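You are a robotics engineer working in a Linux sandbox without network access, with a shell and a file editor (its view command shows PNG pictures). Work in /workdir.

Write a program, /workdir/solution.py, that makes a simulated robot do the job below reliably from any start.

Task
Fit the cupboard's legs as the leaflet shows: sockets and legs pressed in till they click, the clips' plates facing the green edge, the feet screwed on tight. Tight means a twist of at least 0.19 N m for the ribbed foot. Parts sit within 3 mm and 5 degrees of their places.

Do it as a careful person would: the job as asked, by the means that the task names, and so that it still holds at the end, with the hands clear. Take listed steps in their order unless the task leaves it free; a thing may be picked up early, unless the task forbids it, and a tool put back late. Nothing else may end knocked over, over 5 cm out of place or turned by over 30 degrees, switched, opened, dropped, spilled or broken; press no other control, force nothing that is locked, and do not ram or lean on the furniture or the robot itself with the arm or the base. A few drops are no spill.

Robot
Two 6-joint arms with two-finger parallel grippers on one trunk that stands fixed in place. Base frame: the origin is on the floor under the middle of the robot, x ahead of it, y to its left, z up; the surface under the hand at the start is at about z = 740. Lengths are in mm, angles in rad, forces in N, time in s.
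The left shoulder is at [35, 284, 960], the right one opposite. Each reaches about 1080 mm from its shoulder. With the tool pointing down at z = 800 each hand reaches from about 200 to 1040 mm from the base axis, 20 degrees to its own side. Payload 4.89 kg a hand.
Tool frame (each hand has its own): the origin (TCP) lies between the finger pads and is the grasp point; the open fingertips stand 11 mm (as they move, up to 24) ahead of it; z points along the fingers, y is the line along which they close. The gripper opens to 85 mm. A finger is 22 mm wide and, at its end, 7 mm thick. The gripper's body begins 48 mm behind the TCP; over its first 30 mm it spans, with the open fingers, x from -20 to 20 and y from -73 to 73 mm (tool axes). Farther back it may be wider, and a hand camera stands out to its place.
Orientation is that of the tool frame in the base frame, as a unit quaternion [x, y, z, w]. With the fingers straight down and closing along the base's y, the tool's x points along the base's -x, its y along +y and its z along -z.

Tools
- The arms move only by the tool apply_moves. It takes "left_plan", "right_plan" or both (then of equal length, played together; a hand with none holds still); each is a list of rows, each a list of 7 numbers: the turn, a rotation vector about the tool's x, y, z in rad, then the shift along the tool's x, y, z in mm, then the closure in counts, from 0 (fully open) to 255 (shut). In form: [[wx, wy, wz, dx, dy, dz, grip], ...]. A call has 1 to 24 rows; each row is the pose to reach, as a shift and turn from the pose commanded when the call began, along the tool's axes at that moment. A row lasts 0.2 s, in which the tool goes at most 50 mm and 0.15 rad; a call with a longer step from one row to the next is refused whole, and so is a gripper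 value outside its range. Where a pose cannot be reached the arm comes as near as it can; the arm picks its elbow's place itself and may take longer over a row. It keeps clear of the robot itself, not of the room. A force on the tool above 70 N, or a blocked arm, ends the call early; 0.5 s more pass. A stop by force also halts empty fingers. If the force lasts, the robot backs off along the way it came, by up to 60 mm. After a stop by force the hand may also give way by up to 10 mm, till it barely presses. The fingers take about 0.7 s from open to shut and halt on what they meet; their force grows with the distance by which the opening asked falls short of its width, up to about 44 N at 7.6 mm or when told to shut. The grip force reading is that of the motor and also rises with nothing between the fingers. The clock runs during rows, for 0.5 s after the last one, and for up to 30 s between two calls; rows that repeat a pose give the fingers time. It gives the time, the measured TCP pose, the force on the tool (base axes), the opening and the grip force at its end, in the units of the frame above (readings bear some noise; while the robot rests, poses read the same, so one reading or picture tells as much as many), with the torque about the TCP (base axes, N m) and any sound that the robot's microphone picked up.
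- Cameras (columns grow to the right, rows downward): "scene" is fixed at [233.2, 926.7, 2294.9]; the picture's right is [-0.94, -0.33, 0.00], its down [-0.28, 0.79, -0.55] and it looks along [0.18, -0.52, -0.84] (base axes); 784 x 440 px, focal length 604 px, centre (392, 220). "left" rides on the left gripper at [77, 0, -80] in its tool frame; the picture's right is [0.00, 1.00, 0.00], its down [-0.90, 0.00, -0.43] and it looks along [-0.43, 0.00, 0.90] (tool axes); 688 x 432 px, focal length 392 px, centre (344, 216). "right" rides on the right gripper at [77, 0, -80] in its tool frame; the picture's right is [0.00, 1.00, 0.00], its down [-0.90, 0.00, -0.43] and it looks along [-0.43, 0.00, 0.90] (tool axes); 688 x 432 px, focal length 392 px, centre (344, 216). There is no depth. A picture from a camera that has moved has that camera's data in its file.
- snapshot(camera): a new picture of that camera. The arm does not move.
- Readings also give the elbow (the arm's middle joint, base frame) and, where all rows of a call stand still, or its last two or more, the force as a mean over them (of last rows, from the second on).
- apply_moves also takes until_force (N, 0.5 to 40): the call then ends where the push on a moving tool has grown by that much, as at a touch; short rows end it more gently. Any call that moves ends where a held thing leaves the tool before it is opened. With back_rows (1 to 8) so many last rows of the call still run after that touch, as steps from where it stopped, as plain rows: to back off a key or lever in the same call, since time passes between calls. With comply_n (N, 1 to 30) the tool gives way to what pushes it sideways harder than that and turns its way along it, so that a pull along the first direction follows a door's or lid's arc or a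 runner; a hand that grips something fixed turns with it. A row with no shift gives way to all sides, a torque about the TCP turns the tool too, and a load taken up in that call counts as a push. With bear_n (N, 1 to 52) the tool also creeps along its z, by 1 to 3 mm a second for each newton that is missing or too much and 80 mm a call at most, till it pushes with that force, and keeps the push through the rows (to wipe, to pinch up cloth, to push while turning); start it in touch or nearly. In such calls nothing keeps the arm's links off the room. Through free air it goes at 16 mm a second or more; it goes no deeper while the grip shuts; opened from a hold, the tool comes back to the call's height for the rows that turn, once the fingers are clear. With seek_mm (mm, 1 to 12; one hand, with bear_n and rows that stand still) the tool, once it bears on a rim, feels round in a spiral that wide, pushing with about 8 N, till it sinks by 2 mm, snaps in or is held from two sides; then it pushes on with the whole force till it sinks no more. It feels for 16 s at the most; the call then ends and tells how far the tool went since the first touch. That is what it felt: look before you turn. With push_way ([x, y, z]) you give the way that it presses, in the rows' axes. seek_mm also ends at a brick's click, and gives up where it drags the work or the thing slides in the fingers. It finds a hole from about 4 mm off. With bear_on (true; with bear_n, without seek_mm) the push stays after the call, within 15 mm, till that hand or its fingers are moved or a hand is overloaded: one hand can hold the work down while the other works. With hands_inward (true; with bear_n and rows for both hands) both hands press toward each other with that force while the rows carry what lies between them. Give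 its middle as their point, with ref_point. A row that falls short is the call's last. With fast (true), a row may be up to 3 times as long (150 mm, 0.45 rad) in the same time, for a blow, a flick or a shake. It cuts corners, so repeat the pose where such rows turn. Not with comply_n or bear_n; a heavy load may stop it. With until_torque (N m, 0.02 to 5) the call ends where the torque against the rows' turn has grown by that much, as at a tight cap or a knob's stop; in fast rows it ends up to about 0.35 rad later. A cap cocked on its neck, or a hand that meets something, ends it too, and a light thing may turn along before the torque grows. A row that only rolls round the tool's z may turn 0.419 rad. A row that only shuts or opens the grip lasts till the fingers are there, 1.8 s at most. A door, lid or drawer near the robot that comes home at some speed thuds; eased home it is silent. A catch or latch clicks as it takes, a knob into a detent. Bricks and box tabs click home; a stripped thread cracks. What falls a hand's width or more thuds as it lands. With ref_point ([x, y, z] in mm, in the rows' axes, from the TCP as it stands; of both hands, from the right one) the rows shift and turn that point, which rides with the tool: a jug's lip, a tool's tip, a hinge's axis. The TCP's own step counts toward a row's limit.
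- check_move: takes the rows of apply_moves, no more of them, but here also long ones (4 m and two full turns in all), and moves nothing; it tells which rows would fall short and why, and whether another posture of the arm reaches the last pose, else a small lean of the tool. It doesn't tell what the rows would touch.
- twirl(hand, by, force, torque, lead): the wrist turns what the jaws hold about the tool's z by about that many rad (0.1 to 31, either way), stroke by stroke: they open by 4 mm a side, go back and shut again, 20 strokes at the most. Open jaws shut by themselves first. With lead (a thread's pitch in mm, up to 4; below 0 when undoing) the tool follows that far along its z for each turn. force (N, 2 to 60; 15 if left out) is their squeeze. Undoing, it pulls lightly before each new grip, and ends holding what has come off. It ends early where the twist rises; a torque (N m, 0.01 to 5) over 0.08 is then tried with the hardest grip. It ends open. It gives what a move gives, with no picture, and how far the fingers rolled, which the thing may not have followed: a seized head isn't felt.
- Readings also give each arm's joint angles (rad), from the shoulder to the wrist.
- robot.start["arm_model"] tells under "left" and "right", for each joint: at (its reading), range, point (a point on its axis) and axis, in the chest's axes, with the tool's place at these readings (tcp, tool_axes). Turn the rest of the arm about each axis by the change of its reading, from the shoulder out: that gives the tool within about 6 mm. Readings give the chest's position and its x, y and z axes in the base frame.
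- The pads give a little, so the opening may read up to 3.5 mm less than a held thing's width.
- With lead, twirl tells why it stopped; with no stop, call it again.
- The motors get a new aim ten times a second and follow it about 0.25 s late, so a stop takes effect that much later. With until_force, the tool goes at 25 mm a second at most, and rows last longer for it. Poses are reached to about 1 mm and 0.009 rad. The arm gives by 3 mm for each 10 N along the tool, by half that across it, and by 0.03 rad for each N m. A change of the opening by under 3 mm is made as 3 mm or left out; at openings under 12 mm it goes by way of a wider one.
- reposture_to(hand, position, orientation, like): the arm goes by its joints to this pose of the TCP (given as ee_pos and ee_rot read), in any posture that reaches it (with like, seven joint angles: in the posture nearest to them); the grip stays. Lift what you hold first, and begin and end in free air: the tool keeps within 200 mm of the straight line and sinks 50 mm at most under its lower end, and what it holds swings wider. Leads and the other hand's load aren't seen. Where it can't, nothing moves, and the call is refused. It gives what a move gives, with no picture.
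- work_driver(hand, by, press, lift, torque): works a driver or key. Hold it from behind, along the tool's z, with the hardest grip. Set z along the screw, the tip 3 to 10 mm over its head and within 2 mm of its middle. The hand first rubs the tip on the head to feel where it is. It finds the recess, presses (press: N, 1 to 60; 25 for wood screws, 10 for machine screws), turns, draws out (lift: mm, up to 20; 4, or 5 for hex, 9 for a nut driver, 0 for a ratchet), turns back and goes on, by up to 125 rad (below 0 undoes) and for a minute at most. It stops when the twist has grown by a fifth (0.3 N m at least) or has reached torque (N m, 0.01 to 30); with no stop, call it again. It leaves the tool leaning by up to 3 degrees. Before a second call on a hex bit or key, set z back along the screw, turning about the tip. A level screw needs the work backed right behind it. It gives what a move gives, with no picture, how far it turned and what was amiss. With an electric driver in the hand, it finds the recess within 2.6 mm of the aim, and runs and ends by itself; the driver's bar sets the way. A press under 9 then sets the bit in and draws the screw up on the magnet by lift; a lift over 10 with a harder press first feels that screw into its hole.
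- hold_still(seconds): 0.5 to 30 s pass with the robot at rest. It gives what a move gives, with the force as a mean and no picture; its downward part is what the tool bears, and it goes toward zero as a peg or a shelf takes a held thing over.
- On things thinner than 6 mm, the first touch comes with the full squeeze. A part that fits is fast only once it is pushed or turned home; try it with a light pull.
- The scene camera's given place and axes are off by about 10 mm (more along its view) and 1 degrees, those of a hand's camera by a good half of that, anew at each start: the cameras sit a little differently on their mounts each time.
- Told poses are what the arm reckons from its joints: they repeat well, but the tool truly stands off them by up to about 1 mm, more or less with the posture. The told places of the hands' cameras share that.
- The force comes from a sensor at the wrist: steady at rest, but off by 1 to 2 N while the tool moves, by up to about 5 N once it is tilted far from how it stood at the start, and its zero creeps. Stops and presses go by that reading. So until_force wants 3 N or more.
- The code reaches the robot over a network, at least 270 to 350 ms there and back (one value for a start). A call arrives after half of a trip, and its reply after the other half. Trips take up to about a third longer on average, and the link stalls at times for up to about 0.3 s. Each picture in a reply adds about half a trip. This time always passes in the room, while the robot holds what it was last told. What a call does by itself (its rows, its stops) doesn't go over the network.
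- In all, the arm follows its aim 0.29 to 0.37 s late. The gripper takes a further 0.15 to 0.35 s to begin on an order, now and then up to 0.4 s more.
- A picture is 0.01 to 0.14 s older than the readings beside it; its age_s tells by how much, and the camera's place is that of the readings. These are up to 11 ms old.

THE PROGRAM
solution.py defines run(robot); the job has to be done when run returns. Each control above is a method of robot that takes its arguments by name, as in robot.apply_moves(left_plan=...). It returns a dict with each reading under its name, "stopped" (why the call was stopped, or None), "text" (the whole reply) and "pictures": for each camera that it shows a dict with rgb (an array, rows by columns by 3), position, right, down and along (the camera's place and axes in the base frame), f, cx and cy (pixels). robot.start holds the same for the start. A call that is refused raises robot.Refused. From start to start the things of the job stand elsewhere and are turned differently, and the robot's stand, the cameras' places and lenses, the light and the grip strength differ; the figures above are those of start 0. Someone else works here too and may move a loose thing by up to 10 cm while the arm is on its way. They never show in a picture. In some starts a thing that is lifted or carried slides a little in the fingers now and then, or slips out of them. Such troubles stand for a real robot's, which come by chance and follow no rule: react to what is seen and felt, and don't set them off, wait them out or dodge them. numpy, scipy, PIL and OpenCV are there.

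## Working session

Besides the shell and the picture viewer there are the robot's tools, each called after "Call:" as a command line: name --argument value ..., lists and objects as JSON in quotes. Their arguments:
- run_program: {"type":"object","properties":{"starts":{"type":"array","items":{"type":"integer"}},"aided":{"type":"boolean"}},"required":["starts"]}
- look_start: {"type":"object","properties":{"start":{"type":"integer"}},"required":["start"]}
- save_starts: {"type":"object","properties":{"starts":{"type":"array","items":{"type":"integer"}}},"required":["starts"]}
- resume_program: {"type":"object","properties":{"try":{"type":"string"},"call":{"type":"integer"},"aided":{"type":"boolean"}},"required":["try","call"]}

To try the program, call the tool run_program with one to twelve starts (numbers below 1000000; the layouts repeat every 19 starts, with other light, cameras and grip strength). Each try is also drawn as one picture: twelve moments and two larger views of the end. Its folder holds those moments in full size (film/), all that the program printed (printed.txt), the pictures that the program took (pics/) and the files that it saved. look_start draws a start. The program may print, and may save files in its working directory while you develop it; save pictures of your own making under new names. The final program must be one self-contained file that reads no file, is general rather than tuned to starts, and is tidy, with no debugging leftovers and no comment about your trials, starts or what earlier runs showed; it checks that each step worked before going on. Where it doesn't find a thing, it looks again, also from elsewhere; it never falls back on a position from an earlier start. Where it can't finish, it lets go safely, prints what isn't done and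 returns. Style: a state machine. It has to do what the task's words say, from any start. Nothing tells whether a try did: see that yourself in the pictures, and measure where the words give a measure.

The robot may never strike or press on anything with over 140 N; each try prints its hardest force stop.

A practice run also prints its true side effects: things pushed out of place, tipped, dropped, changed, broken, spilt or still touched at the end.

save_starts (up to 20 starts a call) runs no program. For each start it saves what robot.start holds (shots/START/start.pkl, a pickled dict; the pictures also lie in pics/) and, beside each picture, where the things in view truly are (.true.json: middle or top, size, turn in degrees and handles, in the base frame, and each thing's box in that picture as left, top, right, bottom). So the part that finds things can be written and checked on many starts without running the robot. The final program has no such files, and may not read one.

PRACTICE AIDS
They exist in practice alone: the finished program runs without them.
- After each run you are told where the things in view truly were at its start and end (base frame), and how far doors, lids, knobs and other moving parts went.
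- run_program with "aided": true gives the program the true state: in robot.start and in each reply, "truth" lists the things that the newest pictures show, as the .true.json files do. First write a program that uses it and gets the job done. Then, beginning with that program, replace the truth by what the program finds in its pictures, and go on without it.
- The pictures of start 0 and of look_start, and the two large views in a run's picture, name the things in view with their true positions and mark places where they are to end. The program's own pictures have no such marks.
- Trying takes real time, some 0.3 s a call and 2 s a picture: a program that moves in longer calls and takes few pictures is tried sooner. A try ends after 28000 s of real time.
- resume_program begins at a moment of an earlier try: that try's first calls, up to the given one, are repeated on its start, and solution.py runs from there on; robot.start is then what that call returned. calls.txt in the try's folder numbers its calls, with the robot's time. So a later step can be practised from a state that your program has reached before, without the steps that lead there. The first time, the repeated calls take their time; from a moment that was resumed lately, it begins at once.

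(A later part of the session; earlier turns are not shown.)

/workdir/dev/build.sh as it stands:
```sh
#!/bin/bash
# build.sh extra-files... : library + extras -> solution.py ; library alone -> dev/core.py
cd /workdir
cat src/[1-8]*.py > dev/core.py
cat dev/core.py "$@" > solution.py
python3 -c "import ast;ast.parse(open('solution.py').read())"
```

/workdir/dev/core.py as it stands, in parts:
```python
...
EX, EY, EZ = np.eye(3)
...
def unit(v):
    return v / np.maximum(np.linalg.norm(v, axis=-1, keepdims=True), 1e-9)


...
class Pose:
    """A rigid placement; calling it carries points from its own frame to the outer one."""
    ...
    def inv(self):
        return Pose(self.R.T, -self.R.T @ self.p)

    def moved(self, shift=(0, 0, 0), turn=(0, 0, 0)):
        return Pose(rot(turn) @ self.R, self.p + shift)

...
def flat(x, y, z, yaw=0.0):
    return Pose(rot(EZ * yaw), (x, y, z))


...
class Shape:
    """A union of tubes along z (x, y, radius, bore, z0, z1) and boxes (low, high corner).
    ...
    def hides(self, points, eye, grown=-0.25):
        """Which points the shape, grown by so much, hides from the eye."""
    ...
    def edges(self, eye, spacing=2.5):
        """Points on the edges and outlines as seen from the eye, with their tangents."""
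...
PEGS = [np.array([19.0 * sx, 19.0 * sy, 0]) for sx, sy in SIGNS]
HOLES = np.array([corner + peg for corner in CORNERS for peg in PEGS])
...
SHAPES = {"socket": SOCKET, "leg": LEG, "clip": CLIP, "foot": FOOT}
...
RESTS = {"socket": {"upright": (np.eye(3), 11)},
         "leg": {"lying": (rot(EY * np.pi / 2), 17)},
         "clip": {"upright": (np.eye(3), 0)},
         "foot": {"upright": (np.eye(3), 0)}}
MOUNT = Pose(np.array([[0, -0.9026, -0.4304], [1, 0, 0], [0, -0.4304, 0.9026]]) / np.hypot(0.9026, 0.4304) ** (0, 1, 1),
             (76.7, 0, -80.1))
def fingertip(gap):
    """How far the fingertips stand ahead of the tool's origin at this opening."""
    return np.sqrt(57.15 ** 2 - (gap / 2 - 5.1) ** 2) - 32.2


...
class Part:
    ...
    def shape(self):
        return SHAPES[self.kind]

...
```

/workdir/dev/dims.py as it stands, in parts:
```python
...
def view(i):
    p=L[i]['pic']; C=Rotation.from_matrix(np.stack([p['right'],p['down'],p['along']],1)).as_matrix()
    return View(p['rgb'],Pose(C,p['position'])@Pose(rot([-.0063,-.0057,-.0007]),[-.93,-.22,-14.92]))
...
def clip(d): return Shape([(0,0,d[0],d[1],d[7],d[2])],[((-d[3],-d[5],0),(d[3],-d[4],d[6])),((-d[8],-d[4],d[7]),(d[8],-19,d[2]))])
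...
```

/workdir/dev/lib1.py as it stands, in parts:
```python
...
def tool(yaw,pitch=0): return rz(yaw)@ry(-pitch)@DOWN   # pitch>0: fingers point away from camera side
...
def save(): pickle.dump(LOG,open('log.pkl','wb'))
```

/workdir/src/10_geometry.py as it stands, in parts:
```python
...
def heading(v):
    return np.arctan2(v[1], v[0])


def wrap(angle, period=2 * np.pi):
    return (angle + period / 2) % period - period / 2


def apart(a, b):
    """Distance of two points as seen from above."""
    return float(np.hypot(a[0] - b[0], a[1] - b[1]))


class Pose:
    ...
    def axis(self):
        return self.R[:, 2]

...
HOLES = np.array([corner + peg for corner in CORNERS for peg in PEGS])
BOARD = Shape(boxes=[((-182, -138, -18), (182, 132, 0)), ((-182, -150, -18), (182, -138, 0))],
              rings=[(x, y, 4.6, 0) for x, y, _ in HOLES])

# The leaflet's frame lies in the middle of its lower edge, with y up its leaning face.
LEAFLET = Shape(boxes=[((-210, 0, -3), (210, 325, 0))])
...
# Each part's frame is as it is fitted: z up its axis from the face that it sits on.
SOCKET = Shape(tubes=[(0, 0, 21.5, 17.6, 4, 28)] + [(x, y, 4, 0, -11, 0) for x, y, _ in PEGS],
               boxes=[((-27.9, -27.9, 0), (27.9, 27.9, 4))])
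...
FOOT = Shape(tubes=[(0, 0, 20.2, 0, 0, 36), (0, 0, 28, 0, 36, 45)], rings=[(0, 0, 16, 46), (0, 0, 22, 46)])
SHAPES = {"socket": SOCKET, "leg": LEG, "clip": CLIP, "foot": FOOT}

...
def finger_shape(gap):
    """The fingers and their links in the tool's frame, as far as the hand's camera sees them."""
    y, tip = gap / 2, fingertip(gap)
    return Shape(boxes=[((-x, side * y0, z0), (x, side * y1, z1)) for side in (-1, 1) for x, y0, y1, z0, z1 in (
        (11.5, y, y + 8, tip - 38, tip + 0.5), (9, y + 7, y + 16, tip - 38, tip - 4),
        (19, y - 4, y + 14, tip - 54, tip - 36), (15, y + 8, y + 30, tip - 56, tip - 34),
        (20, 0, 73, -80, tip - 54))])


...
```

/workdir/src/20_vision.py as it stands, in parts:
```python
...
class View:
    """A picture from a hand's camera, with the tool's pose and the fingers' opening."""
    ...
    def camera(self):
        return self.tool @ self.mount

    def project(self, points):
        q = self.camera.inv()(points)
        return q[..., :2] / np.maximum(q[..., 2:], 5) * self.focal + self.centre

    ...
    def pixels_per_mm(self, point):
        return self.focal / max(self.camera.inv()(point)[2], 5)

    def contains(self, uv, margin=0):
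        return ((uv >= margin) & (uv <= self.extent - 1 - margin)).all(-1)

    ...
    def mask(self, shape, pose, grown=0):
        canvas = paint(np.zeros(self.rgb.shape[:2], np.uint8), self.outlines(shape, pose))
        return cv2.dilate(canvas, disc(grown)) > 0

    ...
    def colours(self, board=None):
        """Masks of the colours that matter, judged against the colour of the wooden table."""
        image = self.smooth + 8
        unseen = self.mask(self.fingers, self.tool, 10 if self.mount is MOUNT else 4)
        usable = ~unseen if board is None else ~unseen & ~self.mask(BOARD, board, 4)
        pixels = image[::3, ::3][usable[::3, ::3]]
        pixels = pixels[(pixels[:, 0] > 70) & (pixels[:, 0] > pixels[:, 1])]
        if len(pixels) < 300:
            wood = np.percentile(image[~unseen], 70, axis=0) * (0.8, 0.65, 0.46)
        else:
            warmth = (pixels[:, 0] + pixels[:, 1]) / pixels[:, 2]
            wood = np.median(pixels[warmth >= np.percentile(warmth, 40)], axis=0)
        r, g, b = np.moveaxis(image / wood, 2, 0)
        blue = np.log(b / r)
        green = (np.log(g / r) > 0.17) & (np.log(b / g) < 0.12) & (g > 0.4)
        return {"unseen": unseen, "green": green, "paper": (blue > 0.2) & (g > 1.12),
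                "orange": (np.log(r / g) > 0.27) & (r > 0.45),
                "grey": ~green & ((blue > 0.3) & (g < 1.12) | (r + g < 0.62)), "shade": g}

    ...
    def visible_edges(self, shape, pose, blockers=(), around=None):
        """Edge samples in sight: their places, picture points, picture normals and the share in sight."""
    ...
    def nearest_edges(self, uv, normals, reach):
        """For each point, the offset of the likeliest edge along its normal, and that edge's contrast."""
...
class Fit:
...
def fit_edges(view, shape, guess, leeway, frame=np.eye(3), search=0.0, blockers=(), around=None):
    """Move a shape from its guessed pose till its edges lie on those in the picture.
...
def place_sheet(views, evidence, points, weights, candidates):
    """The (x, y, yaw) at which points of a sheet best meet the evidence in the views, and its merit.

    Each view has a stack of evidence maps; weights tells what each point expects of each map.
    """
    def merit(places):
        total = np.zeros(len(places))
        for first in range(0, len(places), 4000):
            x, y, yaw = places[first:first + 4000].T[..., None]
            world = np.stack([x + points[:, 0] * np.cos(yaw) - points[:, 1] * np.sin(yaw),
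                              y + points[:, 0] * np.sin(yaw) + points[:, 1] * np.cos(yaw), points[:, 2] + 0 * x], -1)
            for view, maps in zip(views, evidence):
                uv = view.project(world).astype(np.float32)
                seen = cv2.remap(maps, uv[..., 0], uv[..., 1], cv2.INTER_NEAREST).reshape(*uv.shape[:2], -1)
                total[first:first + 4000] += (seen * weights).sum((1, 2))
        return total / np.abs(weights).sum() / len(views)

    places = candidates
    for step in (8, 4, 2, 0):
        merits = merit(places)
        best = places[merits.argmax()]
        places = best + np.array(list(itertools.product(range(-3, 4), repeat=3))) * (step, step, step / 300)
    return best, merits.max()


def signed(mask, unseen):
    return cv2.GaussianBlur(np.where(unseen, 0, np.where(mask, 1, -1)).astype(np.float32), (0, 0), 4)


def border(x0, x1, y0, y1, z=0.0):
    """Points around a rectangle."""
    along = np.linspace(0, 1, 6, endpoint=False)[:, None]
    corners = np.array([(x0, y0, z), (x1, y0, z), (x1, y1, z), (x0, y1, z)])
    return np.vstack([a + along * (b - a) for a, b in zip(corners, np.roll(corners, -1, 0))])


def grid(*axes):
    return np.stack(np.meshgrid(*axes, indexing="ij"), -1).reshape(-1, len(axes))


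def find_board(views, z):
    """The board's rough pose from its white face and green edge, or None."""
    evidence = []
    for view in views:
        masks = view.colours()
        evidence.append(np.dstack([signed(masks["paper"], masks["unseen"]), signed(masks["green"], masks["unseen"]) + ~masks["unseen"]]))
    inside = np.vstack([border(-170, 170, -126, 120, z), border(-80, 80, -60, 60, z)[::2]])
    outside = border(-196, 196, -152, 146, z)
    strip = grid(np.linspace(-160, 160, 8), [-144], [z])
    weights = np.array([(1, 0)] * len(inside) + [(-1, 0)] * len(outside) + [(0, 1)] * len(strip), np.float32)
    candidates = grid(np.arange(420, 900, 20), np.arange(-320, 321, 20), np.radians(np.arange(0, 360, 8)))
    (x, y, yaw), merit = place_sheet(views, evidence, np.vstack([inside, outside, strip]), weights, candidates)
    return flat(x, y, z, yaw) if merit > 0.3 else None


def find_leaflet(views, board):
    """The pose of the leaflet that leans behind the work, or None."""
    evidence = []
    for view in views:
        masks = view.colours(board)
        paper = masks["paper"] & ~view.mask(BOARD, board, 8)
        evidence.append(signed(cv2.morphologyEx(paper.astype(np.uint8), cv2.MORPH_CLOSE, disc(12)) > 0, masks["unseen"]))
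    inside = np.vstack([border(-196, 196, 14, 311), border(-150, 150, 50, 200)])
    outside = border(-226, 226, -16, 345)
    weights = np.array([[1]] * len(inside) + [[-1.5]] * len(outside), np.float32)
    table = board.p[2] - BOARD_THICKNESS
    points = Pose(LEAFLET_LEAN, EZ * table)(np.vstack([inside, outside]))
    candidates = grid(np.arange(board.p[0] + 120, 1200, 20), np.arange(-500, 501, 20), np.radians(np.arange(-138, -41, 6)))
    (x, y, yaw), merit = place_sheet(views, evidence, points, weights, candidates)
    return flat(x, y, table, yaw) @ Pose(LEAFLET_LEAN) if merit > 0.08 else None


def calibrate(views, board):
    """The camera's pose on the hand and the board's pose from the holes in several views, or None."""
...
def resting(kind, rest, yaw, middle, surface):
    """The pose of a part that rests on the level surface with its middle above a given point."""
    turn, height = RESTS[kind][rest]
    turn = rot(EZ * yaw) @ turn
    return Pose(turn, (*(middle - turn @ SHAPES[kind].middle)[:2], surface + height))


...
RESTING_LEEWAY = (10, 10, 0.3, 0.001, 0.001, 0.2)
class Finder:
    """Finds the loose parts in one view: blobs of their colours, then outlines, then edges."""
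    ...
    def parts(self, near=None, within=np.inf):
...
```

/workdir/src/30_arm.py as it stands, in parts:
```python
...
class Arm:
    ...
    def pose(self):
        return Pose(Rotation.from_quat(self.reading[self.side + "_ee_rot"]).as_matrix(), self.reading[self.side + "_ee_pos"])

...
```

View /workdir/tmp/m.png

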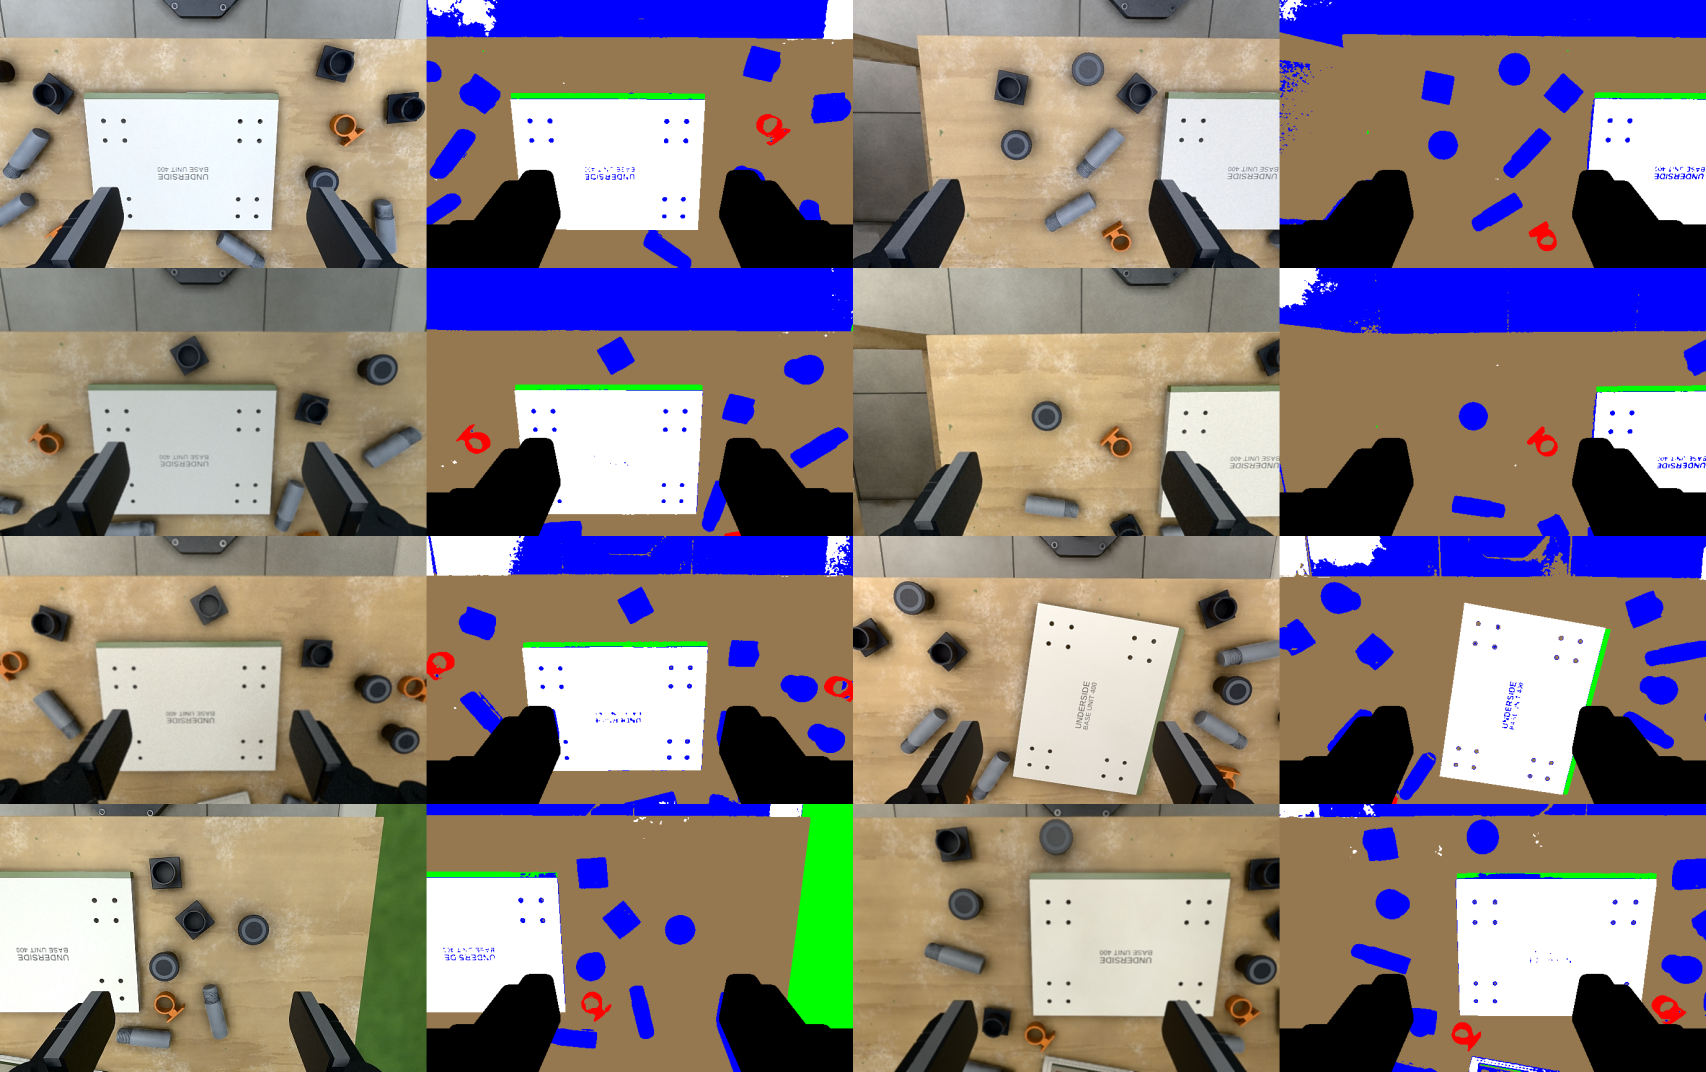

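```bash
cd /workdir; python3 - <<'EOF'
import re
s=open('src/20_vision.py').read()
a=s.index('def find_board'); b=s.index('def find_leaflet')
s=s[:a]+'''def find_board(views, z):
    """The board's rough pose from its white face and its green edge, or None."""
    masks = [view.colours() for view in views]
    inside = np.vstack([border(-170, 170, -123, 123, z), border(-80, 80, -60, 60, z)[::2]])
    outside = border(-196, 196, -149, 149, z)
    weights = np.r_[np.ones(len(inside)), -np.ones(len(outside))]
    candidates = grid(np.arange(420, 900, 15), np.arange(-330, 331, 15), np.radians(np.arange(0, 180, 6)))
    evidence = [signed(mask["paper"], mask["unseen"]) for mask in masks]
    (x, y, yaw), merit = place_sheet(views, evidence, np.vstack([inside, outside]), weights, candidates)
    poses = [flat(x, y, z, yaw + turn) @ Pose(p=3 * EY) for turn in (0, np.pi)]
    margin = Shape(boxes=[((-170, -165, 0), (170, -125, 0))])
    green = [sum((mask["green"] & view.mask(margin, pose)).sum() for view, mask in zip(views, masks)) for pose in poses]
    return poses[np.argmax(green)] if merit > 0.3 and max(green) > 3 * min(green) + 200 else None


'''+s[b:]
s=s.replace('''    """The (x, y, yaw) at which points of a sheet best meet the evidence in the views, and its merit.

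    Each view has a stack of evidence maps; weights tells what each point expects of each map.
    """''','''    """The (x, y, yaw) at which weighted points of a sheet best meet each view's evidence, and its merit."""''')
s=s.replace('''            for view, maps in zip(views, evidence):
                uv = view.project(world).astype(np.float32)
                seen = cv2.remap(maps, uv[..., 0], uv[..., 1], cv2.INTER_NEAREST).reshape(*uv.shape[:2], -1)
                total[first:first + 4000] += (seen * weights).sum((1, 2))''','''            for view, image in zip(views, evidence):
                uv = view.project(world).astype(np.float32)
                total[first:first + 4000] += cv2.remap(image, uv[..., 0], uv[..., 1], cv2.INTER_NEAREST) @ weights''')
s=s.replace("weights = np.array([[1]] * len(inside) + [[-1.5]] * len(outside), np.float32)","weights = np.r_[np.ones(len(inside)), np.full(len(outside), -1.5)]")
s=s.replace('''"green": green''','''"green": green''').replace("(np.log(b / g) < 0.12)","(np.log(b / g) < 0.16)")
open('src/20_vision.py','w').write(s)
EOF
dev/build.sh
cat > dev/data.py <<'EOF'
import sys; sys.path.insert(0,'/workdir/dev')
from core import *
import pickle
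NAMES={'leg socket':'socket','grey leg':'leg','orange plinth clip':'clip','ribbed foot':'foot'}
def truth(start):
    import json
    T={}
    for c in ['scene','left','right']:
        for t in json.load(open(f'/workdir/shots/{start%19}/pics/000_{c}.true.json'))['things']:
            if t['name'] in NAMES: T[tuple(t['centre'])]=(NAMES[t['name']],np.array(t['centre']),np.radians(t['yaw']))
    return list(T.values())
def sets():
    for s in (4,8,18,1):
        L=pickle.load(open(f'/workdir/runs/006_start{s}/log.pkl','rb'))
        for side in ('left','right'):
            E=[e for e in L if e['side']==side]; V=[View(e['pic'],MOUNT,e['gap']) for e in E]
            b=find_board(V[:1],758); m,b=calibrate([V[0]]+[v for v,e in zip(V,E) if e['tag']=='cal'],b)
            for v,e in zip(V,E): v.mount=m; v.tag=e['tag']; v.gap=e['gap']
            yield s,side,b,V
    for s,f,sel in ((10,'005_start10',range(4,9)),(3,'004_start3',range(0,9))):
        E=[e for e in pickle.load(open(f'/workdir/runs/{f}/log.pkl','rb'))]
        V=[View(e['pic'],MOUNT,e['read'][e['side']+'_finger_gap']) for e in E]
        b=find_board([V[sel[0]]],758); m,b=calibrate([V[i] for i in sel],b)
        for v,e in zip(V,E): v.mount=m; v.tag=e['tag']; v.gap=e['read'][e['side']+'_finger_gap']
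        yield s,'left',b,[v for v,e in zip(V,E) if e['side']=='left' and e['tag']!='sm']
EOF
cat > dev/dims2.py <<'EOF'
from data import *
S=list(sets())
for s,side,b,V in S: print(s,side,b.p.round(2),round(b.yaw,4))
def dims(name,mk,d,inst,free=(0,1,5),own=False):
    d=np.array(d,float); d0=d.copy()
    for reach in (4,3,2,2,1.5,1.5,1.5):
        H=np.eye(len(d))*.05; g=(d0-d)*.05; keep=[]; allr=[]
        for it in inst:
            J=[];r=[];W=[]
            for v in it['views']:
                ps=it['pose']; eye=ps.inv()(v.camera.p); m=(lambda d:mk(d,v)) if own else mk
                sh=m(d); P,T=sh.edges(eye,2.47); uv=v.project(ps(P)); n=unit((v.project(ps(P+.1*T))-uv)[:,::-1]*(1,-1))
                ok=~sh.hides(P,eye)&v.contains(uv,4)
                if not own: ok&=~v.fingers.hides(v.tool.inv()(ps(P)),v.mount.p,1.2)
                if ok.sum()<20: continue
                off,c=v.nearest_edges(uv[ok],n[ok],reach); cols=[]
                for k in range(len(d)):
                    for e in (1e-3,-1e-3):
                        Q=m(d+np.eye(len(d))[k]*e).edges(eye,2.47)[0]
                        if len(Q)==len(P): break
                    cols.append(((v.project(ps(Q))-uv)*n).sum(1)[ok]/e)
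                for k in free:
                    e=np.eye(6)[k]*1e-4; cols.append(((v.project(ps.moved(e[:3],e[3:])(P))-uv)*n).sum(1)[ok]/1e-4)
                J.append(np.array(cols).T); r.append(off); W.append(((c-.04)/.2).clip(0,1)/(1+(off/(.3*reach))**2))
            if not J: continue
            J=np.vstack(J); r=np.concatenate(r); W=np.concatenate(W); A=(J.T*W)@J; bb=(J.T*W)@r; n=len(d); allr.append(r)
            Pi=np.linalg.inv(A[n:,n:]+np.eye(len(free))*1e-2)
            H+=A[:n,:n]-A[:n,n:]@Pi@A[n:,:n]; g+=bb[:n]-A[:n,n:]@Pi@bb[n:]; keep.append((it,Pi,A[n:,:n],bb[n:]))
        st=np.linalg.solve(H,g); d+=st
        for it,Pi,B,bb in keep:
            e=np.zeros(6); e[list(free)]=Pi@(bb-B@st); it['pose']=it['pose'].moved(e[:3],e[3:])
    print(name,len(keep),d.round(2),'med',np.median(np.abs(np.concatenate(allr))).round(2))
dims('board',lambda d:Shape(boxes=[((-d[0],-d[1],-18),(d[0],d[2],0)),((-d[0],-d[3],-18),(d[0],-d[1],0))],rings=[(x,y,d[4],0) for x,y,_ in HOLES]),[182,139,131,151,4.6],[dict(pose=b,views=[v for v in V if v.tag in('cal','board')][:5]) for s,side,b,V in S])
fi=[]
for s,side,b,V in S:
    for v in ([x for x in V if x.tag=='grip' and x.gap>20] or [x for x in V if x.tag=='cal'][:2]):
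        w=View.__new__(View); w.__dict__.update(v.__dict__); w.tool=Pose(); fi.append(dict(pose=Pose(),views=[w]))
dims('finger',lambda d,v:Shape(boxes=[((-d[0],sg*(v.gap/2+d[1]),fingertip(v.gap)+d[3]-d[4]),(d[0],sg*(v.gap/2+d[2]),fingertip(v.gap)+d[3])) for sg in(-1,1)]),[11,0,7,-2,37],fi,free=(0,1,2),own=True)
print(np.array([f['pose'].p for f in fi]).round(1).T)
I={k:[] for k in SHAPES}
for s,side,b,V in S:
    for kind,c,yaw in truth(s):
        vs=[v for v in V if v.tag not in('survey','grip') and v.pixels_per_mm(c)>1.4 and v.contains(v.project(c),50) and v.camera.inv()(c)[2]>50]
        vs=[v for v in vs if not v.mask(v.fingers,v.tool,10)[tuple(v.project(c).astype(int)[::-1])]]
        if not vs: continue
        ps=resting(kind,list(RESTS[kind])[0],yaw,c,b.p[2]-18); f=fit_edges(vs[0],SHAPES[kind],ps,RESTING_LEEWAY,search=3)
        if f.score>.4: I[kind].append(dict(pose=f.pose,views=vs))
dims('socket',lambda d:Shape([(0,0,d[0],d[1],d[3],d[2])]+[(x,y,d[5],0,-11,d[4]) for x,y,_ in PEGS],[((-d[6],-d[6],d[4]),(d[6],d[6],d[3]))]),[21.5,17.6,28,4,0,4,27.9],I['socket'])
dims('foot',lambda d:Shape([(0,0,d[0],0,d[7],d[1]),(0,0,d[2],0,d[1],d[3])],rings=[(0,0,d[4],d[6]),(0,0,d[5],d[6])]),[20.2,36,28,45,16,22,46,0],I['foot'])
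dims('clip',lambda d:Shape([(0,0,d[0],d[1],d[6],d[2])],[((-d[3],-d[5],d[6]),(d[3],-d[4],d[2])),((-d[7],-d[4],d[6]),(d[7],-19,d[2]))]),[21,17.5,20,24,30,34,0,8],I['clip'])
dims('leg',lambda d:Shape([(0,0,d[0],0,0,d[1]),(0,0,d[2],0,d[1],d[3])]),[17,81,15.2,109],I['leg'])
EOF
cd dev; time python3 dims2.py
```

```text
4 left [ 6.9252e+02 -6.5000e-01  7.5902e+02] -1.5712
4 right [ 6.9152e+02 -6.3000e-01  7.5793e+02] -1.57
8 left [ 7.4327e+02 -7.4000e-01  7.5924e+02] -1.5703
8 right [ 7.4229e+02 -7.0000e-01  7.5746e+02] -1.571
18 left [689.74 -13.77 759.05] 2.9793
18 right [689.01 -14.44 757.86] 2.9733
1 left [641.93  50.38 758.69] -1.5753
1 right [642.57  50.83 757.81] -1.5739
10 left [629.09 -20.28 758.4 ] -1.5727
3 left [692.21  48.83 758.36] -1.5729
board 10 [182.11 140.02 130.14 151.59   4.55] med 0.2
finger 26 [10.98  0.26  6.94 -0.97 39.13] med 0.16
[[-0.9 -0.9 -0.3 -0.3 -0.8 -0.8 -0.9 -1.  -0.8 -0.8 -1.  -0.9 -0.6 -0.6
  -1.  -0.5 -0.4 -0.2 -0.4 -0.7 -0.8 -0.4 -0.6 -0.6 -0.9 -1. ]
 [-0.1 -0.1 -0.1 -0.1  0.3  0.3 -0.  -0.   0.1  0.1 -0.1 -0.2  0.3  0.2
   0.3 -0.1  0.1  0.1  0.1  0.1  0.1 -0.2 -0.2 -0.2 -0.2 -0.2]
 [ 1.1  1.1  1.2  1.1  1.1  1.1  1.6  1.5  1.4  1.4  1.6  1.5  2.1  1.9
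   1.7  1.   1.7  0.6  1.8  3.5  3.8  2.2  2.2  2.1  2.5  2.4]]
socket 21 [21.26 17.34 27.48  4.38  1.77  3.24 27.81] med 0.53
foot 18 [20.1  36.24 27.9  45.08 15.86 22.   46.38  1.01] med 0.37
clip 11 [20.86 17.54 19.98 23.64 30.05 33.85  0.8   8.01] med 0.4
leg 20 [ 17.11  80.24  15.25 107.43] med 0.42
real	0m22.540s
user	0m20.129s
sys	0m1.366s
```

```bash
cd /workdir; python3 - <<'EOF'
s=open('src/10_geometry.py').read()
a=s.index('BOARD = Shape'); b=s.index('# The leaflet')
s=s[:a]+'''BOARD = Shape(boxes=[((-182, -140, -18), (182, 130, 0)), ((-182, -151.6, -18), (182, -140, 0))],
              rings=[(x, y, 4.55, 0) for x, y, _ in HOLES])

'''+s[b:]
a=s.index('SOCKET = Shape'); b=s.index('SHAPES =')
s=s[:a]+'''SOCKET = Shape(tubes=[(0, 0, 21.3, 17.4, 4.2, 27.7)] + [(x, y, 3.9, 0, -10.5, 0.6) for x, y, _ in PEGS],
               boxes=[((-27.8, -27.8, 0.6), (27.8, 27.8, 4.2))])
LEG = Shape(tubes=[(0, 0, 17.05, 0, 0, 80.2), (0, 0, 15.2, 0, 80.2, 107.5), (0, 0, 13, 0, 107.5, 110)])
CLIP = Shape(tubes=[(0, 0, 20.9, 17.5, 0.4, 20)],
             boxes=[((-23.7, -33.9, 0.4), (23.7, -30, 20)), ((-8, -30, 0.4), (8, -19, 20))])
FOOT = Shape(tubes=[(0, 0, 20.1, 0, 0.6, 36.1), (0, 0, 27.9, 0, 36.1, 45)], rings=[(0, 0, 15.9, 46.2), (0, 0, 22, 46.2)])
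'''+s[b:]
s=s.replace('''        (11.5, y, y + 8, tip - 38, tip + 0.5), (9, y + 7, y + 16, tip - 38, tip - 4),
        (19, y - 4, y + 14, tip - 54, tip - 36), (15, y + 8, y + 30, tip - 56, tip - 34),
        (20, 0, 73, -80, tip - 54))])''','''        (11, y, y + 7, tip - 39, tip), (8, y + 7, y + 14, tip - 39, tip - 12),
        (18, y, y + 12, tip - 56, tip - 42), (14, y + 6, y + 22, tip - 60, tip - 41))])''')
open('src/10_geometry.py','w').write(s)
s=open('src/20_vision.py').read()
s=s.replace("Pose(p=3 * EY)","Pose(p=5 * EY)")
open('src/20_vision.py','w').write(s)
EOF
dev/build.sh; cat > dev/testfind.py <<'EOF'
from data import *
import time
from PIL import Image
tiles=[]; E={k:[] for k in SHAPES}; tt=0; n=0
def tile(v,c,parts,txt):
    im=v.rgb.copy()
    for p in parts:
        for u in v.visible_edges(p.shape,p.pose)[1]: im[int(round(u[1])),int(round(u[0]))]=(0,255,0)
    u=v.project(c); k=220/(130*v.pixels_per_mm(c))
    im=cv2.warpAffine(im,np.array([[k,0,110-k*u[0]],[0,k,110-k*u[1]]]),(220,220)); cv2.putText(im,txt,(2,12),0,.4,(255,0,0),1); tiles.append(im)
for s,side,b,V in sets():
    T=truth(s)
    for i,v in enumerate(V):
        if v.tag in('grip','hand') or v.camera.axis[2]>-.7: continue
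        t=time.time(); P=Finder(v,b,[]).parts(); tt+=time.time()-t; n+=1
        for p in P:
            k,c,yaw=min(T,key=lambda t:apart(t[1],p.middle)); d=apart(c,p.middle)
            py=heading(p.pose.axis) if p.kind=='leg' else p.pose.yaw
            dy=0 if k=='foot' else np.degrees(wrap(py-yaw,np.pi/2 if k=='socket' else 2*np.pi))
            if k!=p.kind or d>4 or abs(dy)>4: tile(v,p.middle,[p],f'{s}{side[0]}{i} {p.kind} {d:.0f} {dy:.0f} s{p.score:.2f}')
            else: E[k].append((d,abs(dy),p.score))
        for k,c,yaw in T:
            ps=resting(k,list(RESTS[k])[0],yaw,c,740)
            if v.camera.inv()(c)[2]>60 and v.visible_edges(SHAPES[k],ps)[3]>.95 and not any(apart(c,p.middle)<20 for p in P): tile(v,c,[],f'{s}{side[0]}{i} MISS {k}')
for k,e in E.items(): print(k,len(e),np.percentile(e,[2,50,95],axis=0).round(2).T.tolist())
print(len(tiles),'bad; time/view',tt/n)
tiles=tiles[:40]; tiles+=[np.zeros((220,220,3),np.uint8)]*(-len(tiles)%8)
Image.fromarray(np.vstack([np.hstack(tiles[i:i+8]) for i in range(0,len(tiles),8)])).save('/workdir/tmp/m.png')
EOF
cd dev; python3 testfind.py
```

```text
socket 126 [[0.3, 1.19, 2.37], [0.04, 0.34, 0.75], [1.43, 1.74, 1.82]]
leg 105 [[0.37, 1.2, 2.75], [0.01, 0.3, 0.69], [1.35, 1.64, 1.77]]
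clip 71 [[0.34, 1.19, 2.99], [0.04, 0.31, 0.64], [1.36, 1.69, 1.79]]
foot 105 [[0.3, 1.2, 2.21], [0.0, 0.0, 0.0], [1.55, 1.8, 1.9]]
81 bad; time/view 0.7819155433963489
```

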